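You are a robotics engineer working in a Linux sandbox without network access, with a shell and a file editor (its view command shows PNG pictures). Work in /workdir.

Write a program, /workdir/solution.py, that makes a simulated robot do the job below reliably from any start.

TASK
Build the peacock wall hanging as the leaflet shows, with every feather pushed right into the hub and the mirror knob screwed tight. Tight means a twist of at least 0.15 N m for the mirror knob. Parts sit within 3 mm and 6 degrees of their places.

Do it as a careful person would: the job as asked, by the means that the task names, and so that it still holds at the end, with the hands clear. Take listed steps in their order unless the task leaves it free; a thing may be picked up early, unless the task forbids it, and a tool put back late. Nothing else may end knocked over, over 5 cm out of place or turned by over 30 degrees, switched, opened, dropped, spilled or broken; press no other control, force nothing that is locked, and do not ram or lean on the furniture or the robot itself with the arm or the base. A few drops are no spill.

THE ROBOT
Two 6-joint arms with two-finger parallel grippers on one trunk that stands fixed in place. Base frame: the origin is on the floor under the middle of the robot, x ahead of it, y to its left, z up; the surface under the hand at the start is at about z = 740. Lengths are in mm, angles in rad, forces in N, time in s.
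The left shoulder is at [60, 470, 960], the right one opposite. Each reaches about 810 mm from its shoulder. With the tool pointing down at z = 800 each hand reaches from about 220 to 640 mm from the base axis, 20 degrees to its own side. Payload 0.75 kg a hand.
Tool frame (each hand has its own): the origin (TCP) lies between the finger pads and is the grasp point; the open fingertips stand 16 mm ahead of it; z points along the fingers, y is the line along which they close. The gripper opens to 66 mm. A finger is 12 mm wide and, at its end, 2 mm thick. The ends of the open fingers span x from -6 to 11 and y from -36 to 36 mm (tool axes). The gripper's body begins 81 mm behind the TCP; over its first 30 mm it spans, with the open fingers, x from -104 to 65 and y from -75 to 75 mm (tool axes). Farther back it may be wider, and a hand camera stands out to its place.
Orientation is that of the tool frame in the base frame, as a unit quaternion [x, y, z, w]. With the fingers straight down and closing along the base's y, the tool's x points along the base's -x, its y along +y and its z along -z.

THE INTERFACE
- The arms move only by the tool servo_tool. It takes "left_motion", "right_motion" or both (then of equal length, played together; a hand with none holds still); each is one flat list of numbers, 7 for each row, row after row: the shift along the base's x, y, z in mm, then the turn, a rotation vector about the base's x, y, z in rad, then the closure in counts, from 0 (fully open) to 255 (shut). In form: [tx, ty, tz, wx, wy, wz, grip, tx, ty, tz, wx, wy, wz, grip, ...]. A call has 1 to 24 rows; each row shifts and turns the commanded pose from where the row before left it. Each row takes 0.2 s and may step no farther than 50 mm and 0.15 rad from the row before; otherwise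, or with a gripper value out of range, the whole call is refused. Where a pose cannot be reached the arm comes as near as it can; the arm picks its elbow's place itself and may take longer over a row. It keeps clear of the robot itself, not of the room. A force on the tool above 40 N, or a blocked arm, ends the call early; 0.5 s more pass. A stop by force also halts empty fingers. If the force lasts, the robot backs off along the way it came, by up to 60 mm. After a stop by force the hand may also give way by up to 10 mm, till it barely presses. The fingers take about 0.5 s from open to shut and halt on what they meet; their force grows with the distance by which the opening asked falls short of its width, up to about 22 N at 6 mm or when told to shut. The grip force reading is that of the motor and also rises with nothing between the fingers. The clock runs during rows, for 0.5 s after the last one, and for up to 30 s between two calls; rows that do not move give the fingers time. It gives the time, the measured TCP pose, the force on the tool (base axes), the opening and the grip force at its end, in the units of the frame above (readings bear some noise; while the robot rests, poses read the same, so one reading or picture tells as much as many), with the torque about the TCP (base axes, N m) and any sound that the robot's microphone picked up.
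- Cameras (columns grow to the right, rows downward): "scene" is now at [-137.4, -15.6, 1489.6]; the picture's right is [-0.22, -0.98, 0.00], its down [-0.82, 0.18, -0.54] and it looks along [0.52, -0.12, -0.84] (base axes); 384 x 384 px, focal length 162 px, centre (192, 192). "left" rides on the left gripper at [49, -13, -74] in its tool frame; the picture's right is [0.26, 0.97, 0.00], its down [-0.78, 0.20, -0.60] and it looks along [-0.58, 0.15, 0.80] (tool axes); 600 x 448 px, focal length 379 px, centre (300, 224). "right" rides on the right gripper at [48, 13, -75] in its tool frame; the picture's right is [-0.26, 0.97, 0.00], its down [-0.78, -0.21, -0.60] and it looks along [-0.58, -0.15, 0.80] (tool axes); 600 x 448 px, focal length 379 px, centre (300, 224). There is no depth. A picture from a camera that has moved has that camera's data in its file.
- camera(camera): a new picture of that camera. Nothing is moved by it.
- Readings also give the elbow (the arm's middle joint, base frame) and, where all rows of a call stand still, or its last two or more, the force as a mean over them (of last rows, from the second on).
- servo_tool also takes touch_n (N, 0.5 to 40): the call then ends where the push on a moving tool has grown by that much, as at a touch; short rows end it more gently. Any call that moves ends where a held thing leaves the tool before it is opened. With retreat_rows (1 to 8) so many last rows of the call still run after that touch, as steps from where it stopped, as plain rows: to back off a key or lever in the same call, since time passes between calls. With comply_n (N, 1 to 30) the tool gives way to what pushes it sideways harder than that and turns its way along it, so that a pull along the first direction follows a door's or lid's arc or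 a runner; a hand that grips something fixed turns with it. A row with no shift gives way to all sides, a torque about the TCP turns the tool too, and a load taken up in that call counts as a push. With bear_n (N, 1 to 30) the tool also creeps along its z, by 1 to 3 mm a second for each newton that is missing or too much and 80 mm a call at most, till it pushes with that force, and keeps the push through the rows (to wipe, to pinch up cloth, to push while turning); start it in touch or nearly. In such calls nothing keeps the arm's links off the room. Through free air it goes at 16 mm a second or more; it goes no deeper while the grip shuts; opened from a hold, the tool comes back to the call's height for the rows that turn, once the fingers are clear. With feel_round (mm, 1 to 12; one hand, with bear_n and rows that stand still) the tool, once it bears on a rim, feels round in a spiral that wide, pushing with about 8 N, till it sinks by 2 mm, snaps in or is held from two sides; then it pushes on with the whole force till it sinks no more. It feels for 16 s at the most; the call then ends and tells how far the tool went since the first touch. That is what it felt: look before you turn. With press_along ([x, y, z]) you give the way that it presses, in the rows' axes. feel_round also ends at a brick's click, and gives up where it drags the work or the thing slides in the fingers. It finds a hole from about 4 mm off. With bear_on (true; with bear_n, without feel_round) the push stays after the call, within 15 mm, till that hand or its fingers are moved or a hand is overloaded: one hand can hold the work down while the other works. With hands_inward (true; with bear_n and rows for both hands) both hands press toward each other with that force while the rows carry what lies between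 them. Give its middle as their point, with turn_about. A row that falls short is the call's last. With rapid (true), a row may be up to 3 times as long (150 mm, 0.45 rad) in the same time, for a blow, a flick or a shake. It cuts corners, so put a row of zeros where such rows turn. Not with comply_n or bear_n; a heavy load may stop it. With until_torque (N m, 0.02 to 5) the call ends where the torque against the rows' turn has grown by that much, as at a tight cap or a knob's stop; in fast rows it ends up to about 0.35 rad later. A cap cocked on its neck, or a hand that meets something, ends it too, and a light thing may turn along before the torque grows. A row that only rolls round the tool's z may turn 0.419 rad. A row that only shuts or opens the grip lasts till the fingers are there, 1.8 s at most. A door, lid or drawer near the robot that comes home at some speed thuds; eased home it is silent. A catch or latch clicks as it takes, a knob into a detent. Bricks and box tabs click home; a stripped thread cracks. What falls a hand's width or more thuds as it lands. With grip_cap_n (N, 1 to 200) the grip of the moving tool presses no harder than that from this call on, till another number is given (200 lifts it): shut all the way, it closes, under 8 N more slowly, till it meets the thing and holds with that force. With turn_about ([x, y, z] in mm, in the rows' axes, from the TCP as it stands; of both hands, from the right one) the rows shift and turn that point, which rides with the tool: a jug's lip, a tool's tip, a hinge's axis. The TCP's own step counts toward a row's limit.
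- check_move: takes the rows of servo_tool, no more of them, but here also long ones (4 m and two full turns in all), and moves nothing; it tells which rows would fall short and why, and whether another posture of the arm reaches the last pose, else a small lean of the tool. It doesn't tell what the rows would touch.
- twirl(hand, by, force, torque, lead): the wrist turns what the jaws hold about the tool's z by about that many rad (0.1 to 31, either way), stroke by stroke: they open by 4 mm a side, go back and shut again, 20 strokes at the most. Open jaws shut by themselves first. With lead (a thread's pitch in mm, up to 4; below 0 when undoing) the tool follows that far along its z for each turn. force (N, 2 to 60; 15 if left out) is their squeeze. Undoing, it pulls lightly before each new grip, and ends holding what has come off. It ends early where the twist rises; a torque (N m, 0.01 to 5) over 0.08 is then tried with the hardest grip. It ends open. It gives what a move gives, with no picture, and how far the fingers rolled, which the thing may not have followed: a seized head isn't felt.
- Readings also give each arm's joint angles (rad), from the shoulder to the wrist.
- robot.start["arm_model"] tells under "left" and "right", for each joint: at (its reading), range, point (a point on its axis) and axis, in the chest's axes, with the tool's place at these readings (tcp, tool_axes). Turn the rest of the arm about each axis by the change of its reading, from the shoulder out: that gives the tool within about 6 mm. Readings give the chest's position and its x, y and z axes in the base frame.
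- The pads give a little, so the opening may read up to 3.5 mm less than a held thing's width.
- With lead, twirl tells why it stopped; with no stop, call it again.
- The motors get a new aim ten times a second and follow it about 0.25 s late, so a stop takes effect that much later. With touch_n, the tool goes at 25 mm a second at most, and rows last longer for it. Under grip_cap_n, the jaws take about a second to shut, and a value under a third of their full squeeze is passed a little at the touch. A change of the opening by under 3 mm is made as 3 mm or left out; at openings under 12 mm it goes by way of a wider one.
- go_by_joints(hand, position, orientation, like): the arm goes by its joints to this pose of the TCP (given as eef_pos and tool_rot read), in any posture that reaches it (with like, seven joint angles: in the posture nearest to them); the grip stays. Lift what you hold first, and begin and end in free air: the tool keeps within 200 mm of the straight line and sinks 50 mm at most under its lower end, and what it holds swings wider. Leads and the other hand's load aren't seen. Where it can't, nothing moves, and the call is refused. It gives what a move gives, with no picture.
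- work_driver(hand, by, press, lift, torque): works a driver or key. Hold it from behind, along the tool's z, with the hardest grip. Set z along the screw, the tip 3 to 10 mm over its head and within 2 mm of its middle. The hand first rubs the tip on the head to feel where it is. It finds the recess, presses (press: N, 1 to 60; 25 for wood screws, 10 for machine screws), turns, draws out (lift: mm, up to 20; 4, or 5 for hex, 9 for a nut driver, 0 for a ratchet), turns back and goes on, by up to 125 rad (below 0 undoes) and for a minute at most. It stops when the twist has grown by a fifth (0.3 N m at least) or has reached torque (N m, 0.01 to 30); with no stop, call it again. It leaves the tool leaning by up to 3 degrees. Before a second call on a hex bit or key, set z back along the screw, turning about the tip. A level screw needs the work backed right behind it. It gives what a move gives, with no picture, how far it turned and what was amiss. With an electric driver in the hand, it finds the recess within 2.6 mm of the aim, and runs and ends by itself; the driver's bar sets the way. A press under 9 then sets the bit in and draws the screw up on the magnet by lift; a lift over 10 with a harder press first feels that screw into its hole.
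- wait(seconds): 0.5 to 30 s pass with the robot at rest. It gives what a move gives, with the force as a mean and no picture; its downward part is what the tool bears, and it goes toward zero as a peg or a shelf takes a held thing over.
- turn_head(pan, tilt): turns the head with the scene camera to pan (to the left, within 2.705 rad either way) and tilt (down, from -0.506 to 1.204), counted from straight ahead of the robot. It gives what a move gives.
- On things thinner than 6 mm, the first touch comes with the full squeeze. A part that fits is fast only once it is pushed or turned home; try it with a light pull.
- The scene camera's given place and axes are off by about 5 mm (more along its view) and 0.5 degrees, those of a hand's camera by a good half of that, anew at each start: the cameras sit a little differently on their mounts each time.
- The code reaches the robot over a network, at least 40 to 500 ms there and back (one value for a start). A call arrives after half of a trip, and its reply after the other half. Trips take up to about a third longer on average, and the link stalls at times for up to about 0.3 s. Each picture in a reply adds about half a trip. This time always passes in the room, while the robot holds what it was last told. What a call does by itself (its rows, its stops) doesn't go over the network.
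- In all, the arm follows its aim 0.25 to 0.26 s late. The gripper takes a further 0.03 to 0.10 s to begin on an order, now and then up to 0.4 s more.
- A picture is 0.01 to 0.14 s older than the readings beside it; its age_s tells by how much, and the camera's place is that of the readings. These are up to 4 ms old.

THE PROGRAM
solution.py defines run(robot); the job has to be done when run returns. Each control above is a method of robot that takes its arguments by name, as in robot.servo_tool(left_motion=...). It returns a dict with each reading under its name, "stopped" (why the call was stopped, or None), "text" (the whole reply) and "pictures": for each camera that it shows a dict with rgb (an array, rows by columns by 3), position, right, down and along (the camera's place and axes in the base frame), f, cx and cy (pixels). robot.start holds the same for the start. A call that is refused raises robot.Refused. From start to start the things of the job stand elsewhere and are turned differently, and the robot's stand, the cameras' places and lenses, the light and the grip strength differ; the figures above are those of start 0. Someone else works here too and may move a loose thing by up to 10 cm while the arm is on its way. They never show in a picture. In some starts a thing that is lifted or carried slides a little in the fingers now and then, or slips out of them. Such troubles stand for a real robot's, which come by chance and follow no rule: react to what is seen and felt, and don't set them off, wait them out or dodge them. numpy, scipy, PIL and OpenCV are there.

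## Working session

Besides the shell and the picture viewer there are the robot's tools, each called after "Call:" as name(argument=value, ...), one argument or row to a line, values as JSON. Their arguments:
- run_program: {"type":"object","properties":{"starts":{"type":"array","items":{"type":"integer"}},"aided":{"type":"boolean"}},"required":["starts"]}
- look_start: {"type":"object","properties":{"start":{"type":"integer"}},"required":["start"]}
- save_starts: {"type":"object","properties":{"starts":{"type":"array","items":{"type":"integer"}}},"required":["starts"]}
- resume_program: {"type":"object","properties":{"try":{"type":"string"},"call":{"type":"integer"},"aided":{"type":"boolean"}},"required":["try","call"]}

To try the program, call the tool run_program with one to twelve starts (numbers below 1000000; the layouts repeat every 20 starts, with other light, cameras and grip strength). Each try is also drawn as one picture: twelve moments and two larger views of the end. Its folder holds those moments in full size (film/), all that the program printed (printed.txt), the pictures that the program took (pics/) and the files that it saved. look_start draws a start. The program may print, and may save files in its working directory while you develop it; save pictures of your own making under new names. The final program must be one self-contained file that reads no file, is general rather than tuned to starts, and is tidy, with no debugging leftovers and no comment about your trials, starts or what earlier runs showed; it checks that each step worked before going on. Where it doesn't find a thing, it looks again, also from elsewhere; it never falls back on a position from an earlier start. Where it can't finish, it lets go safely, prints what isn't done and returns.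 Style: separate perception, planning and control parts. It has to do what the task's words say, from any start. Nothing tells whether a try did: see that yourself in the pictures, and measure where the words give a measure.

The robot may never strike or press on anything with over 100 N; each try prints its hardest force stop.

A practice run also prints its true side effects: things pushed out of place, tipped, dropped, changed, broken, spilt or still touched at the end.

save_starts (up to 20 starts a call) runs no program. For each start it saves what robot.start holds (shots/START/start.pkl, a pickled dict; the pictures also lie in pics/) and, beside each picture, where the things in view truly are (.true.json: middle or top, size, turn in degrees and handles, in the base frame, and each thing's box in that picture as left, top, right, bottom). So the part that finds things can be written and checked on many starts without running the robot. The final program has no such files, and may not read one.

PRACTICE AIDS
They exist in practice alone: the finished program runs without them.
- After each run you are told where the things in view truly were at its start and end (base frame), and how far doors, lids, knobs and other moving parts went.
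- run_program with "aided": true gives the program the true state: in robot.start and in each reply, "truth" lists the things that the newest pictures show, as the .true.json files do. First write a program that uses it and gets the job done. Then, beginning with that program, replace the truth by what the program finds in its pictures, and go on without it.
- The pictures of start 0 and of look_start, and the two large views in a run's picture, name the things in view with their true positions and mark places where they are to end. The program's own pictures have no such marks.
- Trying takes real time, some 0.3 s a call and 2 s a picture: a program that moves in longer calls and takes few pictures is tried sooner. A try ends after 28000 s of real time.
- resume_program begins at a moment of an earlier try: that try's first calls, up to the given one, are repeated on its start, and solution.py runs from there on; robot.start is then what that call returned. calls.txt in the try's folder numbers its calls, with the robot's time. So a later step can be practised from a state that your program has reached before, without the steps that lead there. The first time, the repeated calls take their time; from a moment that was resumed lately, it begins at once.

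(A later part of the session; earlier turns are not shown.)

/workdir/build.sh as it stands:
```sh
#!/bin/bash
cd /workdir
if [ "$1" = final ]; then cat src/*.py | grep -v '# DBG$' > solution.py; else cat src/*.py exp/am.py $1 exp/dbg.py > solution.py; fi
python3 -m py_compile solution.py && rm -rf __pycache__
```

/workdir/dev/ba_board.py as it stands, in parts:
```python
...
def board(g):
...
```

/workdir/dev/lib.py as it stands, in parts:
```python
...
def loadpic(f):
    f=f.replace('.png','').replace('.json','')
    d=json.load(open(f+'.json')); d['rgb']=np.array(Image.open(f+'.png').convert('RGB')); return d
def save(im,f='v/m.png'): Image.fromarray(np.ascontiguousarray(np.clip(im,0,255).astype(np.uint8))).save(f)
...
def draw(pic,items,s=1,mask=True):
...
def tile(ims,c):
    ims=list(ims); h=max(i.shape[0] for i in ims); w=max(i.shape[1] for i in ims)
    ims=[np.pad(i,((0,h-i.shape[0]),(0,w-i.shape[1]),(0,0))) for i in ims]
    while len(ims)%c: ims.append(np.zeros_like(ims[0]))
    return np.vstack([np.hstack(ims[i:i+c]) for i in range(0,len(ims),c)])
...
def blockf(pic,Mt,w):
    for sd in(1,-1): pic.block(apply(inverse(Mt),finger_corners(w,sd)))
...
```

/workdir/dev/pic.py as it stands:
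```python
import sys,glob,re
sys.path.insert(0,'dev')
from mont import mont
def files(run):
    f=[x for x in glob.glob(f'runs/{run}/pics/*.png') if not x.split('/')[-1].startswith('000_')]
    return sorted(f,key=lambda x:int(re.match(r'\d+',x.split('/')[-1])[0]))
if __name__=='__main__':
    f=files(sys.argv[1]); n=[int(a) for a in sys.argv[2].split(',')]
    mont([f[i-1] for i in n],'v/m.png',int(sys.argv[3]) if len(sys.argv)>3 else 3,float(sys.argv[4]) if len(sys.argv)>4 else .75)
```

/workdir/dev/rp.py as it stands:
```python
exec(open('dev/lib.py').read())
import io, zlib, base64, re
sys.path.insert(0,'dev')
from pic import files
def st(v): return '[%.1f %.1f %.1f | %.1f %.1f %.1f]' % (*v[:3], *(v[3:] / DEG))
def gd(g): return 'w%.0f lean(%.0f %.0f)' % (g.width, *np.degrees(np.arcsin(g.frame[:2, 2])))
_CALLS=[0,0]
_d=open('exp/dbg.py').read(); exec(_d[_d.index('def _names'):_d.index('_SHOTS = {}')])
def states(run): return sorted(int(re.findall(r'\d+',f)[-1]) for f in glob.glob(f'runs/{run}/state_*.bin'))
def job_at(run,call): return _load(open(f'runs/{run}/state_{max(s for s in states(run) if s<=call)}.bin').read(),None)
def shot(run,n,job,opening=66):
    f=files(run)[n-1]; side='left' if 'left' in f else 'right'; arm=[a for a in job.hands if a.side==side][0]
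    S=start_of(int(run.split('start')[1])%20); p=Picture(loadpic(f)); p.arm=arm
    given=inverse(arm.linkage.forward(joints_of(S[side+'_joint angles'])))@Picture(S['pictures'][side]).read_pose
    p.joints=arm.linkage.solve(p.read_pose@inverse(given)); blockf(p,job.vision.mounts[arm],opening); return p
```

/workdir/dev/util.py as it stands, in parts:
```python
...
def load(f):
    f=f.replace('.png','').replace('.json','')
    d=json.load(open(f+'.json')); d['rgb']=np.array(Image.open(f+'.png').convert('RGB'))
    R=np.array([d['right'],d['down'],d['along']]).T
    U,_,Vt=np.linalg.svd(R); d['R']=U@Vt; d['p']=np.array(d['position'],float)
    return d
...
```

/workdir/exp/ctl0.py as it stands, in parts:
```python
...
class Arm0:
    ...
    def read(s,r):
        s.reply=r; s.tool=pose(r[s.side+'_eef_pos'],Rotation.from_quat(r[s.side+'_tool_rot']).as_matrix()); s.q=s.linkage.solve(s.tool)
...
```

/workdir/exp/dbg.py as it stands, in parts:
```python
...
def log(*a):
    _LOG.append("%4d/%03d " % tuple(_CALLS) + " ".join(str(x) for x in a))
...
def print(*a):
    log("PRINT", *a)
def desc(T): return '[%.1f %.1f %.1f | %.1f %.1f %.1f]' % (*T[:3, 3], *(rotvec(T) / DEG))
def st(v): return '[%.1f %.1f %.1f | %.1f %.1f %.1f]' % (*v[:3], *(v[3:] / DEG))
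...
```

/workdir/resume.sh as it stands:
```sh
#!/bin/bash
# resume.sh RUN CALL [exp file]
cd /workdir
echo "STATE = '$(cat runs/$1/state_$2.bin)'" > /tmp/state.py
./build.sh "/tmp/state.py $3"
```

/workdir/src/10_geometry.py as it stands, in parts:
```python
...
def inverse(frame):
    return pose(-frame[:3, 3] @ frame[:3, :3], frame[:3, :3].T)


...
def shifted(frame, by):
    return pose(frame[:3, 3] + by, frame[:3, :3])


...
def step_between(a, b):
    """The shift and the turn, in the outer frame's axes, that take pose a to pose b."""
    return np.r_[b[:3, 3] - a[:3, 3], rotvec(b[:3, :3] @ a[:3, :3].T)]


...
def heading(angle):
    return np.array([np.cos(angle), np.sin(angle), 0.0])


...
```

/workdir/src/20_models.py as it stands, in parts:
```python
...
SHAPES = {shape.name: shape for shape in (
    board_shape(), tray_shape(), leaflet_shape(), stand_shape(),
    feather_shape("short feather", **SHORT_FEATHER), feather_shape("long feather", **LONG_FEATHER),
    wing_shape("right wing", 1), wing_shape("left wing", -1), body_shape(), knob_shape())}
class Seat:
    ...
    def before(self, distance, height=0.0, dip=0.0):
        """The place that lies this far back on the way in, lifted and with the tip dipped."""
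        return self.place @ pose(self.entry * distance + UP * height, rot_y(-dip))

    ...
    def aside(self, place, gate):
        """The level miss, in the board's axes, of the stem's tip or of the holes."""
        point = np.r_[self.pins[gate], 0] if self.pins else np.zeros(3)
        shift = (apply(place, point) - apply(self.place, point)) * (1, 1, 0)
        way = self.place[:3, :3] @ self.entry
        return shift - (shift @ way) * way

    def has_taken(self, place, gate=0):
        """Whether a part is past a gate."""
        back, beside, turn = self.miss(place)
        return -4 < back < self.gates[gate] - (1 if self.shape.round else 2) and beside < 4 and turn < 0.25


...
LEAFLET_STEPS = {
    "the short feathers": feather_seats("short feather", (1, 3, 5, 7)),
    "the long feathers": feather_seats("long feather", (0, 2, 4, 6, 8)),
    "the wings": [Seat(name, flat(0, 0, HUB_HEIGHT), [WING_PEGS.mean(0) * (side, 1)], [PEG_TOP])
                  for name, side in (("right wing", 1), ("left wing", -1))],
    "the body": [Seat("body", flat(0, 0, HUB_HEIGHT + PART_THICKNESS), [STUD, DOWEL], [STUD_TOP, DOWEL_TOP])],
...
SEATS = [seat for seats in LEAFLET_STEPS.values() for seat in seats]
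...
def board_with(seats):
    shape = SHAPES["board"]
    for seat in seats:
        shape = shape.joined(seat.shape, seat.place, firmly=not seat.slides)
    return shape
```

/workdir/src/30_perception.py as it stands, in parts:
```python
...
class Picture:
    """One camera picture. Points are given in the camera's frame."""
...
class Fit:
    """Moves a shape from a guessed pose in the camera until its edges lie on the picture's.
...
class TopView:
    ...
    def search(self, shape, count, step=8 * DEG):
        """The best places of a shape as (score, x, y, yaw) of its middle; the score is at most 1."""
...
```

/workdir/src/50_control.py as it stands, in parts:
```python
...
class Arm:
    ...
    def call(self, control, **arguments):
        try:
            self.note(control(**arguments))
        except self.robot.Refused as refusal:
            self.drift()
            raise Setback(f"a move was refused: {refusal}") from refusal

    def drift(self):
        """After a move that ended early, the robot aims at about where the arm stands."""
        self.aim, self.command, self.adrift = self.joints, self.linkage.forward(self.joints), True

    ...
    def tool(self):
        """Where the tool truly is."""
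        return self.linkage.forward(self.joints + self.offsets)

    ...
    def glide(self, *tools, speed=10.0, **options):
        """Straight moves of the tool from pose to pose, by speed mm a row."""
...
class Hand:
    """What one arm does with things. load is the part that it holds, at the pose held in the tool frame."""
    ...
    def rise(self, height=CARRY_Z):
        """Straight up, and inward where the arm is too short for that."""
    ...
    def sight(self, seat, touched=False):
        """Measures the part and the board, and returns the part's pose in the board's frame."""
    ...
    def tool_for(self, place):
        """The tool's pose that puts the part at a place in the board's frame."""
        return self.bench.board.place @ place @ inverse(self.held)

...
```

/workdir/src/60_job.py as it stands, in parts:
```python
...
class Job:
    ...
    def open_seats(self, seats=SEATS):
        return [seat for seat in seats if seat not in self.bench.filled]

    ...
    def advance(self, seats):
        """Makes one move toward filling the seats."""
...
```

View /workdir/v/m.png

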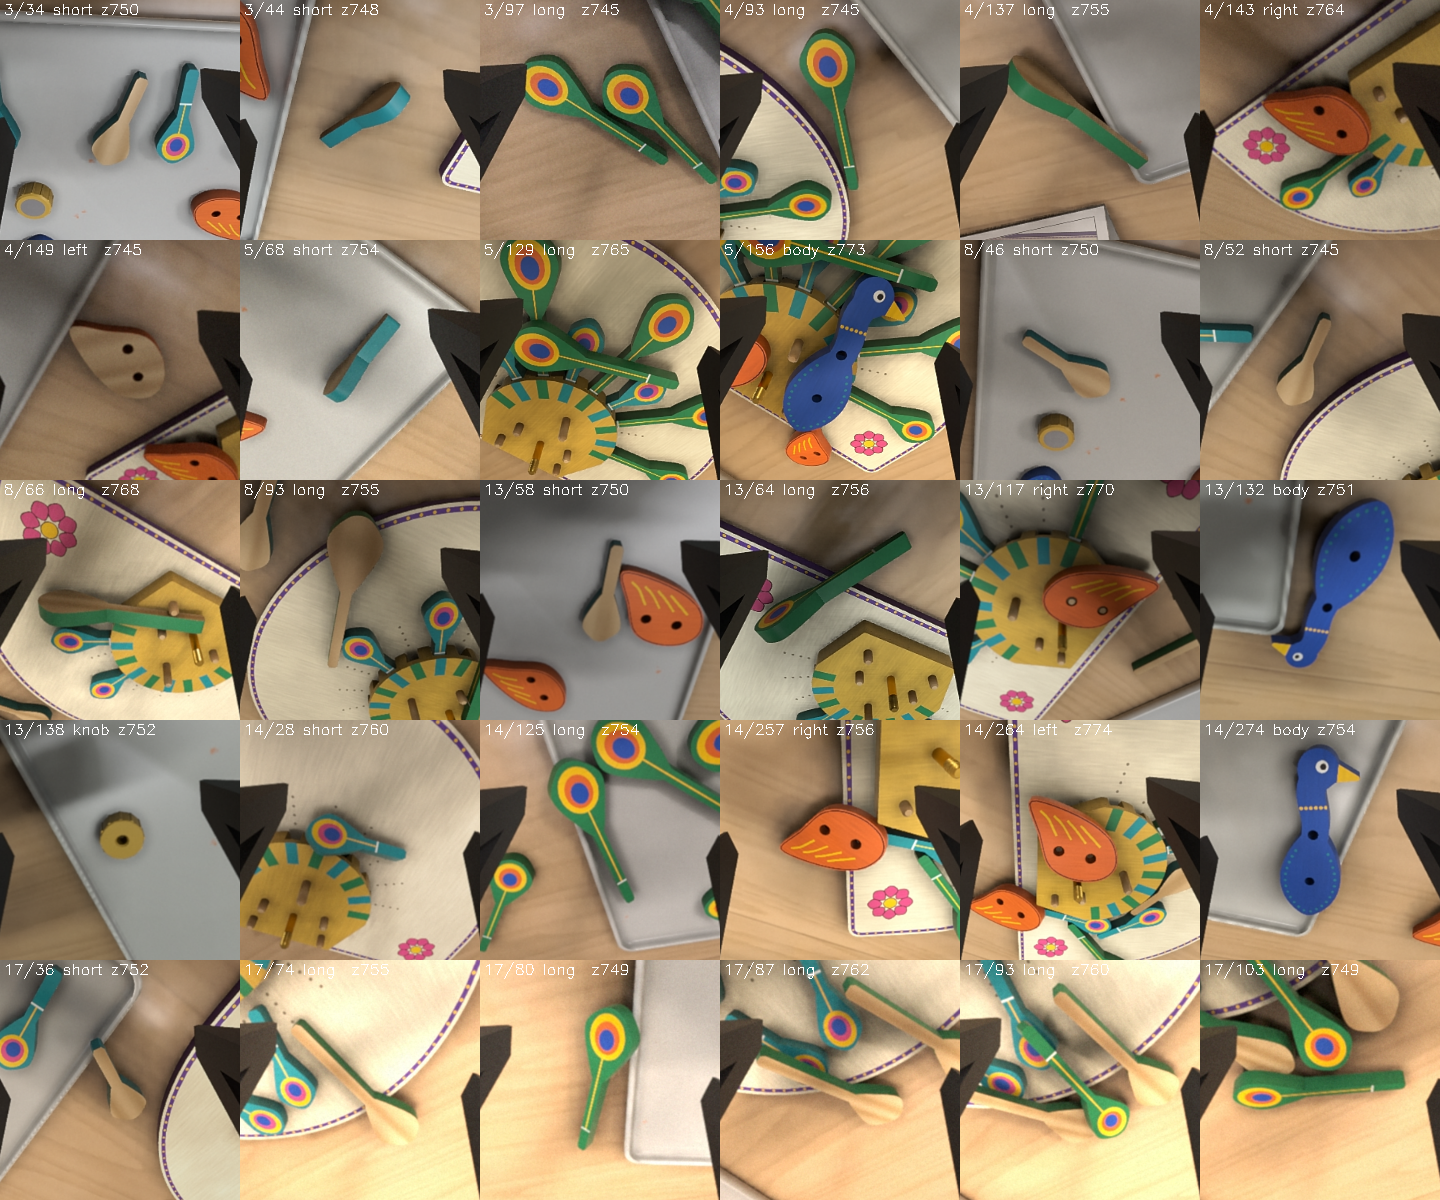

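```bash
cd /workdir && for s in 0 1 2 6 7 11 12 15 16 18; do echo "== $s: $(grep -h 'RETRY\|PRINT' runs/027_start$s/log.txt | sed 's/^ *[0-9]*\/[0-9]* //' | sort | uniq -c | awk '{$1=$1};1' | cut -c1-60 | tr '\n' ';')"; done; echo; python3 - <<'E'
import re,glob,numpy as np
for f in sorted(glob.glob('runs/02[78]*/log.txt')):
    for l in open(f):
        m=re.search(r'board moved \[(\S+) (\S+) (\S+) \| \S+ \S+ (\S+)\]',l)
        if m and (np.hypot(float(m[1]),float(m[2]))>9 or abs(float(m[4]))>4): print(f[5:16],l.strip()[:140])
E
```

```text
== 0: 1 PRINT Setback: the short feather is not where it was;1 PRINT The peacock is built, and its knob is tight.;2 RETRY approach;1 RETRY enter short feather;2 RETRY refit long feather;1 RETRY refit short feather;
== 1: 1 PRINT Giving up: no part for the next seat is in reach;1 PRINT Not done: the long feathers, the wings, the body, th;4 PRINT Setback: no part for the next seat is in reach;1 PRINT Setback: the fingers did not get round the board;1 PRINT Setback: the long feather has slipped out;3 RETRY approach;1 RETRY refit short feather;
== 2: 1 PRINT Setback: stopped in row 5 (right hand): the held thi;1 PRINT Setback: stopped in row 6 (right hand): the held thi;1 PRINT The peacock is built, and its knob is tight.;1 RETRY enter long feather;1 RETRY press short feather;2 RETRY refit long feather;
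== 6: 1 PRINT Setback: stopped in row 1 (left hand): the held thin;1 PRINT Setback: the board does not show;1 PRINT The peacock is built, and its knob is tight.;1 RETRY press short feather;2 RETRY refit long feather;2 RETRY refit short feather;
== 7: 1 PRINT Giving up: no part for the next seat is in reach;1 PRINT Not done: the mirror knob.;4 PRINT Setback: no part for the next seat is in reach;4 PRINT Setback: the fingers missed the right wing;1 PRINT Setback: the left wing does not go in;1 RETRY enter body;10 RETRY enter left wing;
== 11: 1 PRINT Giving up: no part for the next seat is in reach;1 PRINT Not done: the long feathers, the wings, the body, th;4 PRINT Setback: no part for the next seat is in reach;1 PRINT Setback: stopped in row 5 (left hand): the held thin;1 PRINT Setback: stopped in row 6 (left hand): the held thin;1 RETRY approach;
== 12: 1 PRINT Giving up: a step of the leaflet does not come to an;1 PRINT Not done: the wings, the body, the mirror knob.;4 PRINT Setback: a step of the leaflet does not come to an e;77 PRINT Setback: the fingers did not get round the right wi;3 PRINT Setback: the fingers missed the right wing;1 PRINT Setback: the short feather has slipped out;20 RETRY approach;4 RETRY press short feather;3 RETRY refit short feather;
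== 15: 1 PRINT Setback: the board does not show;1 PRINT Setback: the left wing is not where it was;1 PRINT The peacock is built, and its knob is tight.;1 RETRY approach;2 RETRY enter body;1 RETRY enter left wing;1 RETRY enter short feather;1 RETRY press short feather;
== 16: 1 PRINT The peacock is built, and its knob is tight.;2 RETRY refit long feather;2 RETRY refit short feather;
== 18: 1 PRINT Setback: the long feather is not where it was;1 PRINT The peacock is built, and its knob is tight.;1 RETRY approach;3 RETRY enter left wing;1 RETRY enter short feather;

027_start12 173/063   sight [5.2 -1.5 1.4 | -0.6 -2.5 3.7] board moved [11.0 10.3 0.5 | 0.0 0.0 -1.6]
027_start12 175/064   sight [9.3 12.1 4.3 | -0.4 -3.6 23.9] board moved [19.4 12.9 -0.4 | 0.0 0.0 -22.1]
```

```bash
cd /workdir && grep -B7 "board does not show" runs/027_start6/log.txt runs/027_start15/log.txt runs/028*/log.txt | cut -c6-170 | head -60; cat dev/ed.py
```

```text
027_start6/log.txt- 516/156     follow short feather 85 107
027_start6/log.txt- 516/156     observe []
027_start6/log.txt- 518/157     follow short feather 82 122
027_start6/log.txt- 520/157   down [-0.6 1.3 -0.0 | 0.8 0.6 0.0] 32
027_start6/log.txt- 521/157   grip 22.8 24
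027_start6/log.txt- 522/158     in hand 71 98 [-0.0 -0.1 -0.7 | 0.3 -0.3 1.0] 22.8
027_start6/log.txt- 522/158     follow board 87 176
027_start6/log.txt: 522/158 PRINT Setback: the board does not show

027_start15/log.txt- 442/143     follow board 66 98
027_start15/log.txt- 442/143   sight [-1.3 0.8 14.2 | 0.3 0.3 0.1] board moved [-0.2 -0.2 -0.0 | 0.0 0.0 -0.0]
027_start15/log.txt- 444/144     in hand 64 102 [0.0 0.1 -0.1 | -0.4 0.1 0.0] 39.0
027_start15/log.txt- 444/144     follow board 71 105
027_start15/log.txt- 444/144   sight [0.6 -0.4 3.7 | -0.1 -0.1 0.1] board moved [0.0 0.1 0.0 | 0.0 0.0 0.1]
027_start15/log.txt- 446/145     in hand 63 86 [0.5 -0.1 -2.9 | 1.0 6.2 -0.1] 39.0
027_start15/log.txt- 446/145     follow board 36 105
027_start15/log.txt: 446/145 PRINT Setback: the board does not show

028_start14/log.txt- 658/211     follow board 76 91
028_start14/log.txt- 658/211   sight [12.4 2.4 15.6 | 0.2 8.5 -1.9] board moved [0.1 -1.5 -0.1 | 0.0 0.0 -0.1]
028_start14/log.txt- 660/212     in hand 119 135 [0.2 0.1 -1.5 | 0.2 -1.0 -0.0] 28.5
028_start14/log.txt- 660/212     follow board 30 36
028_start14/log.txt- 660/212   sight [31.7 -0.9 9.9 | 0.2 -1.5 -0.0] board moved [0.1 0.3 -0.0 | 0.0 0.0 -0.0]
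028_start14/log.txt- 662/213     in hand 100 130 [2.2 1.1 -6.3 | 0.3 -3.0 -0.8] 28.5
028_start14/log.txt- 662/213     follow board 28 56
028_start14/log.txt: 662/213 PRINT Setback: the board does not show

028_start14/log.txt- 687/222     follow board 40 71
028_start14/log.txt- 687/222   sight [29.7 2.7 14.7 | -0.8 1.7 -0.4] board moved [-0.4 -0.1 0.0 | 0.0 0.0 -0.8]
028_start14/log.txt- 689/223     in hand 84 110 [1.0 0.3 -5.5 | -0.5 -3.2 -0.3] 28.5
028_start14/log.txt- 689/223     follow board 24 49
028_start14/log.txt- 689/223   sight [14.6 0.9 2.0 | -0.9 -0.2 -0.1] board moved [0.0 0.0 0.0 | 0.0 0.0 0.0]
028_start14/log.txt- 692/224     in hand 90 105 [0.7 -1.1 -4.1 | 0.4 -2.9 0.8] 28.5
028_start14/log.txt- 692/224     follow board 28 79
028_start14/log.txt: 692/224 PRINT Setback: the board does not show

028_start3/log.txt- 368/114     in hand 142 157 [-0.3 -0.7 -0.3 | 0.0 -0.1 0.7] 28.8
028_start3/log.txt- 369/114     route 0 inf 24
028_start3/log.txt- 371/115     in hand 125 157 [0.1 -0.0 -0.1 | 0.4 0.1 -0.0] 28.8
028_start3/log.txt- 371/115     follow board 72 98
028_start3/log.txt- 371/115   sight [32.1 1.2 64.6 | 0.2 -0.2 -0.1] board moved [0.6 -0.3 -0.0 | 0.0 0.0 -0.1]
028_start3/log.txt- 373/116     in hand 124 157 [-0.1 0.0 0.0 | -0.1 -0.1 0.0] 28.8
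028_start3/log.txt- 373/116     follow board 24 64
028_start3/log.txt: 373/116 PRINT Setback: the board does not show

028_start4/log.txt- 505/162     in hand 34 61 [0.2 0.8 -0.3 | 0.2 -2.1 -0.0] 24.7
028_start4/log.txt- 505/162     route 0 inf 24
028_start4/log.txt- 507/163     in hand 29 61 [0.1 0.1 -0.0 | -0.0 0.5 0.0] 24.7
028_start4/log.txt- 507/163     follow board 120 236
028_start4/log.txt- 507/163   sight [-1.9 -0.3 34.1 | 0.0 -0.8 0.1] board moved [0.2 0.1 -0.0 | 0.0 0.0 0.1]
028_start4/log.txt- 509/164     in hand 30 61 [0.1 0.1 -0.3 | -0.5 0.0 -0.0] 24.7
028_start4/log.txt- 509/164     follow board 107 237
028_start4/log.txt: 509/164 PRINT Setback: the board does not show

028_start5/log.txt- 497/158     follow knob 60 81
028_start5/log.txt- 499/158   down [-0.5 0.8 -0.4 | 0.0 -0.1 -0.0] 45
028_start5/log.txt- 500/158   grip 25.1 27
028_start5/log.txt- 502/159     in hand 52 61 [0.2 -1.0 -0.4 | 0.6 -2.0 0.0] 25.1
028_start5/log.txt- 502/159     route 0 inf 24
028_start5/log.txt- 504/160     in hand 41 61 [0.5 0.2 -0.5 | -0.4 1.1 -0.0] 25.1
import re
G,M,P,L,C,J = ['src/%s.py' % n for n in ('10_geometry','20_models','30_perception','40_planning','50_control','60_job')]
def sub(path, a, b, n=1):
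    s = open(path).read()
    assert s.count(a) >= 1, (path, a)
    if n == 1: assert s.count(a) == 1, (path, a, s.count(a))
    open(path, 'w').write(s.replace(a, b))
def between(path, a, b, new):
    s = open(path).read(); i = s.index(a); j = s.index(b, i + 1) if b else len(s)
    open(path, 'w').write(s[:i] + new + s[j:])
```

```bash
cd /workdir && cat >> dev/rp.py <<'E'
def recorded(run,n):
    """picture n with the recorded camera, board, load"""
    T,S=pickle.load(open(f'runs/{run}/truth.pkl','rb')); s=S[n]; p=Picture(loadpic(files(run)[n-1])); blockf(p,s['mount'],s['opening'])
    if s['load']: p.solids=[(pr,inverse(s['mount'])@s['held']@at) for pr,at in SHAPES[s['load']].solids]
    return p,s,T.get(n)
E
cat > /tmp/a.py <<'E'
exec(open('dev/rp.py').read())
ims=[]
for run,n in (('028_start4',164),('028_start3',116),('028_start5',161),('028_start14',224)):
    p,s,t=recorded(run,n); sh=board_with(tuple(SEATS[i] for i in s['filled']))
    f=Fit(p,sh,inverse(s['camera'])@s['board'],(4,4,5,.01,.01,.1),np.geomspace(12,2.5,5)); print(f.matched,f.expected,f.twist)
    ims.append(draw(p,[(sh,f.frame)],1.25))
save(tile(ims,2))
E
python3 /tmp/a.py
```

```text
107 239 [-0.42 -0.13 -0.14 -0.    0.    0.  ]
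4 63 [ 2.14 -1.63  1.37 -0.   -0.   -0.02]
119 191 [ 0.59 -0.49 -0.37 -0.    0.   -0.  ]
3 103 [ 0.46  1.15 -3.46  0.    0.   -0.01]
```

View /workdir/v/m.png

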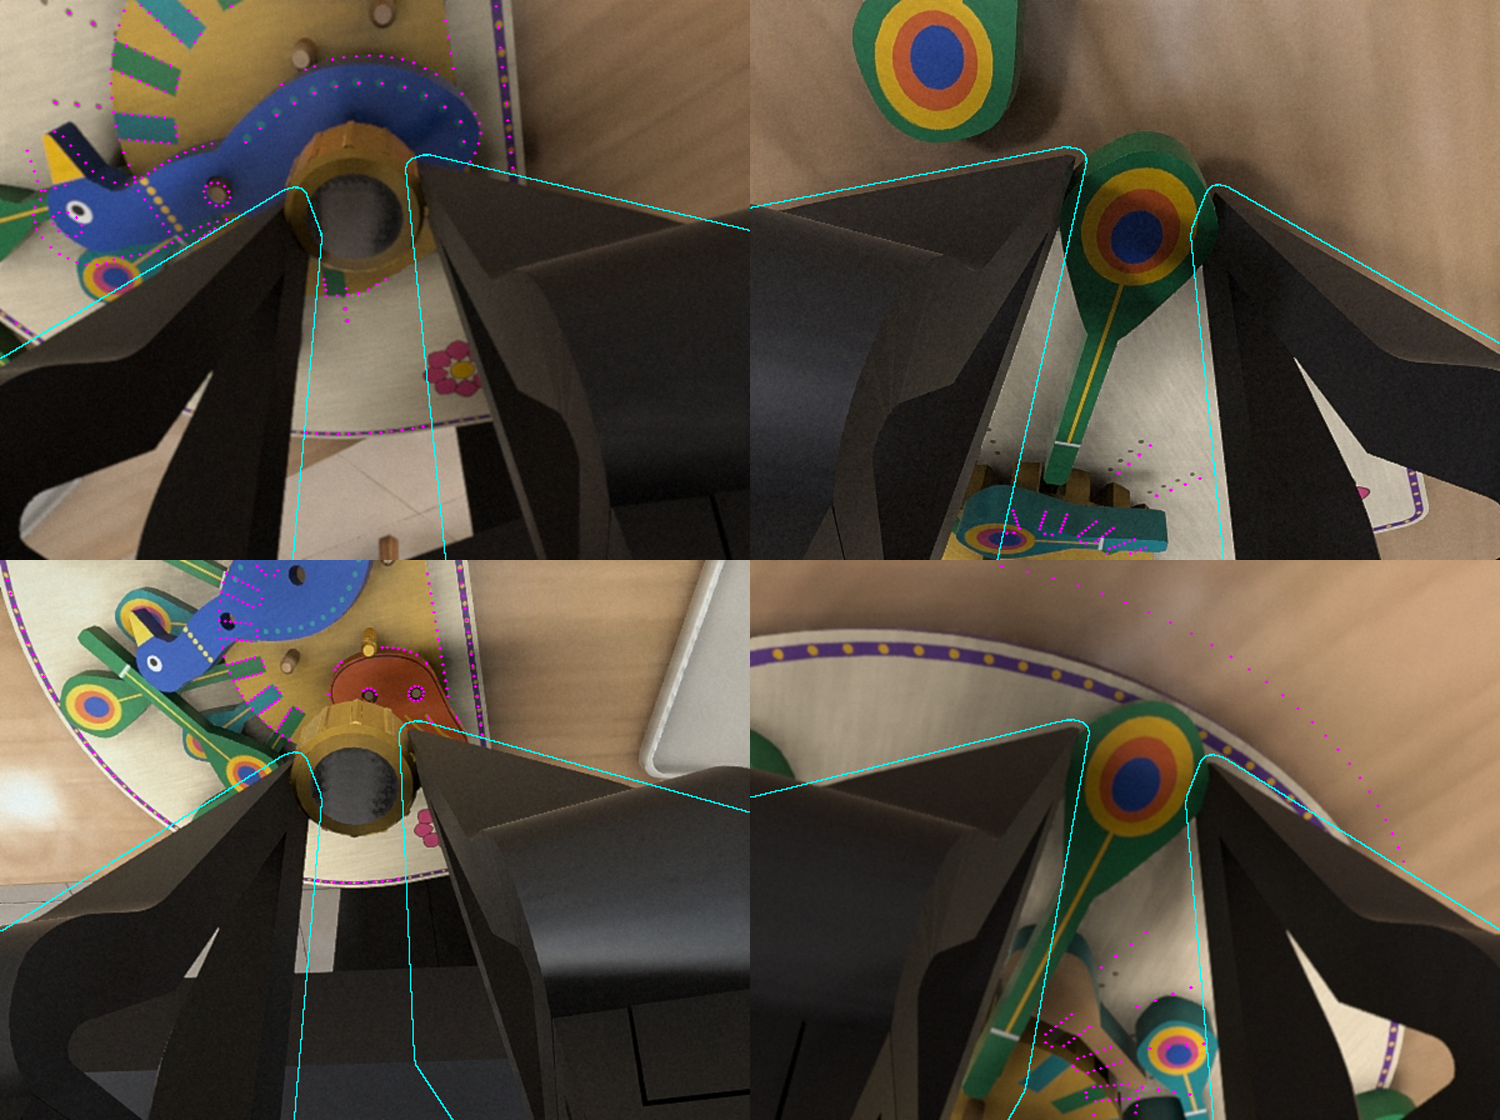

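```bash
cd /workdir && awk '/MOVE.*left wing/{p=1} /MOVE.*body/{p=0} p' runs/027_start7/log.txt | grep -v "follow\|route\|fit \|observe\|tray\|in hand" | cut -c1-110 | head -42; awk '/MOVE.*left wing/{p=1} /MOVE.*body/{p=0} p' runs/027_start18/log.txt | grep -v "follow\|route\|fit \|observe\|tray\|in hand" | cut -c1-110 | head -20; grep -h "feel" runs/028_start{8,17}/log.txt | head -24
```

```text
 389/119 MOVE right left wing [455.8 -292.7 744.7 | 0.0 0.0 158.6] w40 lean(-12 -16) cost 2.6 seat 10
 396/121   down [-0.6 1.6 -1.0 | 0.3 0.1 -0.1] 52
 397/121   grip 38.8 40
 403/123   sight [-4.5 0.1 50.1 | 0.2 0.8 -0.7] board moved [-0.8 -0.7 0.0 | 0.0 0.0 0.1]
 405/124   sight [0.7 1.7 13.5 | -0.3 0.6 -0.4] board moved [0.2 -0.2 0.0 | 0.0 0.0 0.1]
 407/125   sight [-0.3 -0.4 9.0 | 0.6 -0.5 -0.4] board moved [-0.3 0.6 -0.0 | 0.0 0.0 0.1]
 407/125 RETRY enter left wing
 409/126   sight [-1.1 0.0 13.0 | -0.4 -0.2 -0.4] board moved [-0.1 0.0 -0.0 | 0.0 0.0 -0.1]
 411/127   sight [-1.3 -0.3 9.2 | 1.0 -0.4 0.1] board moved [0.4 0.1 -0.0 | 0.0 0.0 -0.0]
 411/127 RETRY enter left wing
 413/128   sight [-0.7 0.9 11.5 | -0.2 -0.1 -0.2] board moved [-0.4 -0.0 -0.0 | 0.0 0.0 -0.1]
 415/129   sight [-1.2 -0.5 9.7 | 0.5 -0.3 -0.2] board moved [0.5 0.0 -0.0 | 0.0 0.0 0.0]
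 415/129 RETRY enter left wing
 417/130   sight [-0.8 0.9 12.3 | 0.3 -0.1 -0.1] board moved [-0.1 -0.0 0.0 | 0.0 0.0 0.0]
 419/131   sight [-0.9 -0.8 9.9 | 0.5 -0.6 -0.0] board moved [-0.1 0.3 -0.0 | 0.0 0.0 0.1]
 419/131 RETRY enter left wing
 421/132   sight [2.3 1.3 12.6 | 0.6 -0.3 0.0] board moved [0.2 -0.5 0.0 | 0.0 0.0 -0.2]
 423/133   sight [1.5 -0.7 10.4 | 0.2 -0.4 0.2] board moved [-0.4 0.3 -0.0 | 0.0 0.0 0.1]
 423/133 RETRY enter left wing
 425/134   sight [-0.3 0.4 12.3 | 0.5 -0.7 0.2] board moved [-0.1 -0.0 -0.0 | 0.0 0.0 0.0]
 427/135   sight [-1.4 -0.7 11.8 | 0.5 -0.4 0.1] board moved [0.2 -0.1 0.0 | 0.0 0.0 -0.0]
 427/135 RETRY enter left wing
 429/136   sight [-0.2 0.5 12.8 | -0.6 0.0 0.0] board moved [0.3 -0.2 -0.0 | 0.0 0.0 -0.0]
 431/137   sight [0.4 -1.5 9.7 | -1.6 0.1 0.0] board moved [-0.4 0.3 -0.0 | 0.0 0.0 0.0]
 431/137 RETRY enter left wing
 433/138   sight [0.3 -0.0 14.5 | 0.6 -0.1 -0.3] board moved [-0.1 -0.1 0.0 | 0.0 0.0 0.0]
 435/139   sight [2.3 0.5 10.9 | -0.0 0.4 0.1] board moved [0.3 0.1 -0.0 | 0.0 0.0 -0.0]
 435/139 RETRY enter left wing
 435/139 PRINT Setback: the left wing does not go in
 445/141 MOVE right left wing [499.9 -30.9 740.0 | 0.0 0.0 149.8] w42 lean(-16 -11) cost 2.2 seat 10
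 451/143   down [1.1 1.2 1.0 | 0.4 -0.4 0.0] 60
 452/143   grip 41.3 42
 457/145   sight [4.7 -3.9 51.1 | -1.4 0.9 -0.3] board moved [-0.9 -1.4 -0.0 | 0.0 0.0 0.3]
 459/146   sight [0.5 -0.5 13.9 | -0.3 0.4 0.0] board moved [-0.1 0.2 0.0 | 0.0 0.0 0.1]
 461/147   sight [-0.7 -3.0 8.4 | -1.9 0.9 -0.2] board moved [0.1 0.3 0.0 | 0.0 0.0 0.1]
 461/147 RETRY enter left wing
 463/148   sight [1.3 -0.2 14.2 | 0.3 -0.4 -0.1] board moved [0.5 -0.5 -0.0 | 0.0 0.0 -0.1]
 465/149   sight [0.4 0.8 7.0 | -1.2 1.0 0.0] board moved [0.0 0.1 -0.0 | 0.0 0.0 0.0]
 465/149 RETRY enter left wing
 467/150   sight [0.9 0.1 14.5 | 0.9 -0.5 0.1] board moved [-0.3 0.4 -0.0 | 0.0 0.0 0.2]
 469/151   sight [0.0 0.3 4.2 | -1.6 0.9 0.1] board moved [-0.1 -0.2 0.0 | 0.0 0.0 0.0]
 471/152   sight [0.5 -0.3 -1.4 | -0.8 0.7 0.3] board moved [0.6 -0.5 -0.0 | 0.0 0.0 -0.5]
 367/118 MOVE right left wing [540.8 -206.7 745.1 | 0.0 0.0 -13.3] w40 lean(-0 0) cost 0.0 seat 10
 373/120   down [0.4 -0.3 0.1 | -0.2 -0.2 0.2] 58
 374/120   grip 39.1 40
 378/122   sight [-0.4 -0.9 51.5 | 0.2 -0.3 0.7] board moved [-0.1 -0.4 -0.0 | 0.0 0.0 -0.0]
 380/123   sight [-0.6 -2.6 15.0 | -0.3 -0.9 0.5] board moved [0.5 -0.4 -0.0 | 0.0 0.0 -0.1]
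 382/124   sight [-1.4 -2.4 10.6 | -0.6 -0.8 0.3] board moved [0.5 0.0 -0.0 | 0.0 0.0 -0.0]
 382/124 RETRY enter left wing
 384/125   sight [-0.5 -0.1 17.1 | 0.0 -2.8 0.2] board moved [-0.1 0.1 -0.0 | 0.0 0.0 0.0]
 386/126   sight [-0.8 -0.5 8.7 | -1.0 0.8 0.3] board moved [0.0 0.0 -0.0 | 0.0 0.0 0.1]
 386/126 RETRY enter left wing
 388/127   sight [-0.0 0.3 18.2 | 0.6 -2.1 -0.2] board moved [-0.0 -0.0 -0.0 | 0.0 0.0 -0.1]
 390/128   sight [-0.5 -0.4 8.2 | -0.9 1.4 0.3] board moved [0.2 -0.2 -0.0 | 0.0 0.0 0.1]
 390/128 RETRY enter left wing
 392/129   sight [0.7 -0.4 16.9 | 0.2 -3.0 -0.2] board moved [-0.1 0.2 -0.0 | 0.0 0.0 -0.1]
 394/130   sight [-0.3 -0.7 3.2 | -1.1 1.2 0.4] board moved [-0.3 -0.1 -0.0 | 0.0 0.0 0.1]
 396/131   sight [-0.9 -1.8 1.1 | 0.2 -0.4 -0.2] board moved [0.3 -0.7 0.0 | 0.0 0.0 -0.1]
 401/132     check left wing 62 99 120
 401/132   review 10 left wing [0.2 -0.4 0.3 | -0.0 0.3 -0.0] error 0.6
 403/133     check short feather 97 110 126
 403/133   review 0 short feather [0.2 -0.1 -0.0 | -0.0 0.0 2.1] error 1.2
 351/109 RETRY feel -0.2 [-0.6 -0.3 3.4 | -0.2 0.2 -0.2]
 352/109 RETRY feel -0.4 [-0.4 -0.2 3.2 | -0.2 0.2 -0.2]
 353/109 RETRY feel -0.2 [-0.4 -0.2 3.4 | -0.3 0.2 -0.2]
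 354/109 RETRY feel -0.1 [-0.6 -0.4 3.4 | -0.0 -0.0 -0.4]
 355/109 RETRY feel -0.2 [-0.8 0.3 3.3 | -0.2 0.1 -0.2]
 356/109 RETRY feel -0.1 [-0.8 -0.1 3.7 | 0.0 0.4 -0.5]
 362/112 RETRY feel -0.1 [-0.3 0.0 3.6 | -0.1 0.1 -0.3]
 363/112 RETRY feel -0.0 [-0.4 -0.0 3.7 | -0.2 0.2 -0.5]
 364/112 RETRY feel -0.8 [-0.6 0.3 2.8 | -0.2 0.1 -0.3]
 365/112 RETRY feel -0.5 [-0.4 -0.2 3.4 | 0.1 0.3 -0.5]
 366/112 RETRY feel -0.4 [-0.6 0.6 3.3 | -0.2 0.2 -0.2]
 367/112 RETRY feel -0.4 [-0.6 -0.6 3.3 | -0.2 0.1 -0.5]
 373/115 RETRY feel 1.3 [-0.8 0.1 4.9 | -0.2 0.2 -0.1]
 374/115 RETRY feel 0.1 [-1.2 -0.1 3.8 | -0.1 0.4 -0.1]
 375/115 RETRY feel -0.4 [-0.9 0.2 3.0 | -0.2 -0.1 -0.2]
 376/115 RETRY feel 0.1 [-1.4 -0.1 3.6 | -0.3 0.2 -0.3]
 377/115 RETRY feel -0.1 [-1.5 0.1 3.5 | -0.4 0.4 -0.1]
 378/115 RETRY feel 0.1 [-1.1 -0.4 3.6 | -0.3 0.2 -0.4]
 384/118 RETRY feel -0.1 [-0.3 0.2 3.6 | 0.0 0.1 -0.2]
 385/118 RETRY feel 0.3 [-0.3 0.3 3.9 | 0.0 0.1 -0.4]
 386/118 RETRY feel -0.0 [-0.3 0.1 3.5 | -0.4 0.3 -0.1]
 387/118 RETRY feel 0.6 [-0.1 -0.1 4.2 | -0.2 0.1 -0.4]
 388/118 RETRY feel -0.2 [-0.3 0.1 3.5 | -0.2 0.2 0.1]
 389/118 RETRY feel 0.1 [-0.7 -0.5 3.7 | -0.1 0.1 -0.4]
```

```bash
cd /workdir && ls exp dev; grep -l feel_round exp/* runs/*/*.py 2>/dev/null; grep -l "feel_round" runs/*/calls.txt | head; ls runs/027_start7/ | tr '\n' ' '; ls runs/027_start18/ | tr '\n' ' '
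```

```text
dev:
an_a.pkl
an_a.py
an_a2.py
an_a3.py
an_b.py
an_d.py
an_e.py
ba_board.py
ba_fing.py
ba_parts.py
base.py
board_ba.pkl
cols.py
e1.py
e2.py
e3.py
e4.py
ed.py
edge0.py
edge_t.py
keep.pkl
kin.py
kn.sh
kt.py
lay.py
lg.sh
lib.py
mont.py
parts.pkl
pic.py
rp.py
samples.py
t1.py
t2.py
t_det.py
t_det2.py
t_fing.py
t_kin.py
t_plan.py
t_scene.py
t_scene2.py
util.py

exp:
a.py
am.py
b.py
c.py
common.py
ctl0.py
d.py
dbg.py
drop.py
e.py
f.py
g.py
h.py
i.py
j.py
k.py
l.py
m.py
slip.py
calls.txt film film.png log.txt pics printed.txt solution.py state_109.bin state_133.bin state_157.bin state_182.bin state_207.bin state_224.bin state_249.bin state_266.bin state_290.bin state_308.bin state_31.bin state_333.bin state_346.bin state_361.bin state_389.bin state_445.bin state_45.bin state_476.bin state_486.bin state_496.bin state_506.bin state_516.bin state_532.bin state_558.bin state_58.bin state_592.bin state_594.bin state_596.bin state_598.bin state_600.bin state_72.bin state_85.bin truth.pkl calls.txt film film.png log.txt pics printed.txt solution.py state_115.bin state_143.bin state_167.bin state_192.bin state_217.bin state_242.bin state_267.bin state_273.bin state_275.bin state_299.bin state_315.bin state_33.bin state_342.bin state_367.bin state_403.bin state_434.bin state_47.bin state_61.bin state_75.bin state_89.bin truth.pkl 
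```

```bash
cd /workdir && cat > exp/pin.py <<'E'
def _enter(self, seat, gate):
    arm, d = self.arm, seat.gates[gate]
    rng = np.random.default_rng(1)
    for trial in range(16):
        off = heading(rng.uniform(0, 6.28)) * (1.3, 2.3)[trial // 2 % 2]
        arm.glide(self.tool_for(shifted(seat.before(d + 5.5), off)), speed=5)
        self.sight(seat, touched=True)
        arm.glide(self.tool_for(shifted(seat.before(d - 2), off)), speed=2)
        p0 = self.sight(seat, touched=True); b0 = self.bench.board.place
        t0 = arm.reply["time"]
        if seat.has_taken(p0): log("T", trial, "in at once", seat.aside(p0, 0))
        elif trial % 2 == 0:
            arm.call(self.robot_.servo_tool, **{arm.side + "_motion": [0, 0, 0, 0, 0, 0, round(255 * (1 - arm.asked / 66))] * 2}, bear_n=4, feel_round=3, press_along=[0, 0, -1])
            log("TEXT", arm.reply["text"].split("\n")[-1][:200], arm.reply["stopped"]); arm.drift()
        else:
            level = arm.tool[2, 3]; place = seat.before(d - 4)
            for angles in np.arange(0, 16 * np.pi, np.pi / 4).reshape(-1, 4):
                arm.glide(*(self.tool_for(shifted(place, heading(a) * (1 + a / 9))) for a in angles), speed=6)
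                log("    feel", "%.1f" % (1 + angles[-1] / 9), desc(inverse(self.bench.board.place @ place) @ arm.tool @ self.held))
                if arm.tool[2, 3] < level - 1.5: break
        t1 = arm.reply["time"]
        p = self.sight(seat, touched=True)
        log("T", trial, "AB"[trial % 2], "from", seat.aside(p0, 0), "to", desc(inverse(seat.place) @ p), "in" if seat.has_taken(p) else "OUT", "board", st(step_between(b0, self.bench.board.place)), "%.1f s" % (t1 - t0))
        self.rise(arm.tool[2, 3] + 32)
        self.sight(seat, touched=True)
    raise KeyError
Hand.enter = _enter
Hand.robot_ = property(lambda self: self.arm.robot)
def resumed(job):
    job.advance(job.open_seats(LEAFLET_STEPS["the wings"]))
E
./resume.sh 027_start18 367 exp/pin.py
```

```text
(no output)
```

Call:
resume_program(
  try="027_start18",
  call=367,
  aided=true,
)

```text
start 18: the program ran to its end; ended at 820 s after 157 calls; force stops 0; side effects: pc wing l is still touched; picture: runs/029_start18/film.png
truly, at the start (base frame, mm): peacock board middle [472.0, -3.0, 766.0], turned -94.0 degrees; long feather middle [371.0, 335.0, 750.0], turned -87.0 degrees; short feather middle [396.0, -218.0, 750.0], turned -1.0 degrees; long feather middle [429.0, 338.0, 750.0], turned -87.0 degrees; short feather middle [395.0, -274.0, 750.0], turned -1.0 degrees; long feather middle [487.0, 340.0, 750.0], turned -87.0 degrees; short feather middle [394.0, -330.0, 750.0], turned -1.0 degrees; long feather middle [545.0, 343.0, 750.0], turned -87.0 degrees; short feather middle [393.0, -386.0, 750.0], turned -1.0 degrees; long feather middle [698.0, 411.0, 745.0], turned -101.0 degrees; peacock wing middle [503.0, -218.0, 750.0], turned -14.0 degrees;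 peacock wing middle [594.0, -258.0, 750.0], turned -91.0 degrees; peacock body middle [570.0, -372.0, 750.0], turned -91.0 degrees; mirror knob middle [467.0, -369.0, 752.0], turned -91.0 degrees; peacock piece tray middle [494.0, -303.0, 746.0], turned -91.0 degrees; long feather tray middle [487.0, 340.0, 746.0], turned -87.0 degrees
truly, at the end (base frame, mm): peacock board middle [332.0, 19.0, 766.0], turned -94.0 degrees; long feather middle [372.0, 16.0, 755.0], turned -4.0 degrees; short feather middle [323.0, 75.0, 755.0], turned 57.0 degrees; long feather middle [356.0, 72.0, 755.0], turned 36.0 degrees; long feather middle [296.0, -62.0, 755.0], turned -84.0 degrees; short feather middle [345.0, -3.0, 755.0], turned -24.0 degrees; long feather middle [308.0, 105.0, 755.0], turned 75.0 degrees; short feather middle [316.0, -35.0, 755.0], turned -62.0 degrees; long feather middle [348.0, -37.0, 755.0], turned -44.0 degrees; peacock wing middle [272.0, 55.0, 806.0], turned -94.0 degrees; peacock wing middle [268.0, -7.0, 770.0], turned -94.0 degrees; peacock body middle [570.0, -372.0, 750.0], turned -91.0 degrees; long feather tray middle [487.0, 340.0, 746.0], turned -87.0 degrees; peacock piece tray middle [494.0, -303.0, 746.0], turned -91.0 degrees
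 524/068 PRINT CRASH ck (most recent call last):
  File "solution.py", line 2274, in run
    try: globals().get("resumed", Job.build)(job)
         ~~~~~~~~~~~~~~~~~~~~~~~~~~~~~~~~~~~^^^^^
  File "solution.py", line 2202, in resumed
    job.advance(job.open_seats(LEAFLET_STEPS["the wings"]))
    ~~~~~~~~~~~^^^^^^^^^^^^^^^^^^^^^^^^^^^^^^^^^^^^^^^^^^^^
  File "solution.py", line 2265, in _adv
    _dump(self); _advance(self, seats)
                 ~~~~~~~~^^^^^^^^^^^^^
  File "solution.py", line 2066, in advance
    self.attempt(move)
    ~~~~~~~~~~~~^^^^^^
  File "solution.py", line 2074, in attempt
    self.carry_out(move)
    ~~~~~~~~~~~~~~^^^^^^
  File "solution.py", line 2056, in carry_out
    hand.mount(move.seat)
    ~~~~~~~~~~^^^^^^^^^^^
  File "solution.py", line 1780, in mount
    self.enter(seat, gate)
    ~~~~~~~~~~^^^^^^^^^^^^
  File "solution.py", line 2198, in _enter
    raise KeyError
KeyError

{} moves 1 [524, 68] real 455 cpu 9
```

```bash
cd /workdir && grep -h " T \|TEXT\|feel" runs/029_start18/log.txt | cut -c9-230
```

```text
 TEXT head pan, tilt: [0.0, 0.911] None
 T 0 A from [-2.3 -2.9  0. ] to [-3.5 -3.1 11.1 | -0.9 -1.8 -0.8] OUT board [0.1 0.1 -0.0 | 0.0 0.0 0.0] 17.0 s
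     feel 1.3 [-0.4 -0.9 -0.5 | -0.1 -0.1 -0.0]
 T 1 B from [-0. -1.  0.] to [-0.7 -0.6 4.3 | 0.0 0.4 -0.0] in board [-0.2 -0.2 -0.0 | 0.0 0.0 0.1] 1.8 s
 TEXT stopped in row 2 (right hand): it sank and bears again, or is held from two sides; the commanded pose is now the measured one stopped in row 2 (right hand): it sank and bears again, or is held from two sides; the com
 T 2 A from [ 0.1 -0.3  0. ] to [-0.8 -0.4 0.9 | 0.5 0.5 0.4] in board [1.0 2.0 0.0 | 0.0 0.0 -0.3] 4.0 s
     feel 1.3 [-0.3 -0.5 -0.3 | -0.2 -0.3 0.1]
 T 3 B from [ 0.7 -1.4  0. ] to [-0.3 -0.6 4.7 | -0.4 -0.4 0.0] in board [0.1 -0.0 0.0 | 0.0 0.0 0.1] 1.8 s
 TEXT stopped in row 2 (right hand): it sank and bears again, or is held from two sides; the commanded pose is now the measured one stopped in row 2 (right hand): it sank and bears again, or is held from two sides; the com
 T 4 A from [-1.1  0.2  0. ] to [-0.8 -0.4 1.1 | 0.9 0.4 0.4] in board [0.9 0.3 0.0 | 0.0 0.0 -0.1] 6.1 s
     feel 1.3 [-2.0 0.6 5.3 | -0.0 0.2 0.1]
     feel 1.6 [-1.7 0.3 5.2 | 0.3 0.6 -0.1]
     feel 2.0 [-2.9 1.0 5.2 | -0.1 -0.0 -0.0]
     feel 2.3 [-0.0 -0.8 3.3 | 0.1 0.4 0.2]
 T 5 B from [-3.2 -0.5  0. ] to [-0.0 -0.5 8.6 | -0.4 0.3 0.4] OUT board [-0.4 0.2 -0.0 | 0.0 0.0 -0.1] 6.9 s
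 TEXT head pan, tilt: [0.0, 0.911] None
 T 6 A from [ 0.2 -1.7  0. ] to [-1.4 -2.7 0.5 | 0.5 -0.2 -0.7] in board [-0.8 -1.9 0.0 | 0.0 0.0 -0.2] 19.2 s
     feel 1.3 [-0.8 -1.0 3.6 | -0.2 -0.0 0.2]
     feel 1.6 [0.1 -1.7 0.1 | -0.2 0.2 0.1]
 T 7 B from [-0.8 -0.7  0. ] to [-0.1 -1.3 5.4 | 0.0 0.0 -0.2] in board [-0.4 -0.2 -0.0 | 0.0 0.0 0.1] 3.4 s
 TEXT stopped in row 2 (right hand): it sank and bears again, or is held from two sides; the commanded pose is now the measured one stopped in row 2 (right hand): it sank and bears again, or is held from two sides; the com
 T 8 A from [-2.  -2.2  0. ] to [-1.0 -1.2 1.0 | 1.3 0.5 0.1] in board [-0.6 -0.0 0.0 | 0.0 0.0 -0.2] 5.4 s
     feel 1.3 [-0.7 -0.5 -0.7 | -0.2 -0.2 0.3]
 T 9 B from [-0.2 -1.7  0. ] to [-0.8 -0.7 4.1 | -0.3 0.1 0.4] in board [0.2 -0.1 -0.0 | 0.0 0.0 -0.1] 2.0 s
 TEXT head pan, tilt: [0.0, 0.911] None
 T 10 A from [-0.4 -3.6  0. ] to [-0.2 -3.5 10.3 | -0.8 0.0 0.5] OUT board [0.1 -0.2 -0.0 | 0.0 0.0 -0.0] 17.0 s
     feel 1.3 [-3.0 -2.3 5.5 | -0.1 0.3 0.7]
     feel 1.6 [-2.4 -2.8 5.2 | 0.0 0.7 0.2]
     feel 2.0 [-3.5 -1.8 5.4 | -0.1 0.3 0.5]
     feel 2.3 [-1.8 -2.3 5.5 | -0.0 0.6 0.0]
     feel 2.7 [-0.7 -1.0 -0.3 | -0.2 -0.4 0.2]
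 T 11 B from [-3.2 -2.6  0. ] to [-0.8 -0.6 4.4 | -0.2 -0.2 0.2] in board [-0.3 -0.1 -0.0 | 0.0 0.0 0.1] 8.9 s
 TEXT stopped in row 2 (right hand): it sank and bears again, or is held from two sides; the commanded pose is now the measured one stopped in row 2 (right hand): it sank and bears again, or is held from two sides; the com
 T 12 A from [-1.8 -0.5  0. ] to [-0.5 1.0 0.9 | 1.3 0.6 0.6] in board [1.1 2.9 0.1 | 0.0 0.0 0.1] 9.5 s
     feel 1.3 [-3.1 -2.4 5.0 | -0.3 0.2 0.2]
     feel 1.6 [-1.8 -2.4 5.2 | -0.1 0.6 0.2]
     feel 2.0 [-3.7 -1.1 5.2 | -0.1 0.4 0.4]
     feel 2.3 [-1.8 -1.8 4.9 | 0.1 0.7 -0.0]
     feel 2.7 [0.1 -0.6 -0.6 | -0.2 -0.6 0.2]
 T 13 B from [-0.8 -3.8  0. ] to [-0.6 -0.2 4.2 | 0.5 -0.5 0.1] in board [-0.1 -0.8 -0.0 | 0.0 0.0 0.2] 8.7 s
 T 14 in at once [-0.6 -0.4  0. ]
 T 14 A from [-0.6 -0.4  0. ] to [-0.7 -0.3 4.3 | -0.5 0.3 0.1] in board [0.0 -0.0 -0.0 | 0.0 0.0 0.0] 0.0 s
     feel 1.3 [-0.5 -0.5 0.3 | -0.2 -0.3 0.1]
 T 15 B from [-1.1 -0.8  0. ] to [-0.5 -0.6 5.8 | -0.2 -0.8 0.0] in board [0.0 -0.1 -0.0 | 0.0 0.0 0.0] 1.9 s
```

```bash
cd /workdir && ls runs/029_start18/film runs/027_start18/film | tr '\n' ' '; python3 - <<'E'
from PIL import Image
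import glob
f=sorted(glob.glob('runs/027_start18/film/*.png'))
print([Image.open(x).size for x in f][:3])
ims=[Image.open(x).convert('RGB') for x in (f[3],f[6],f[9],f[10])]
w,h=ims[0].size
m=Image.new('RGB',(2*w,2*h))
for i,im in enumerate(ims): m.paste(im,(i%2*w,i//2*h))
m.save('v/m.png'); print(m.size)
E
```

```text
runs/027_start18/film: 00_0s.png 01_33s.png 02_76s.png 03_133s.png 04_187s.png 05_259s.png 06_360s.png 07_496s.png 08_647s.png 09_800s.png 10_940s.png 11_1065s.png  runs/029_start18/film: 00_0s.png 01_37s.png 02_63s.png 03_101s.png 04_148s.png 05_187s.png 06_259s.png 07_324s.png 08_443s.png 09_629s.png 10_707s.png 11_820s.png [(640, 400), (640, 400), (640, 400)]
(1280, 800)
```

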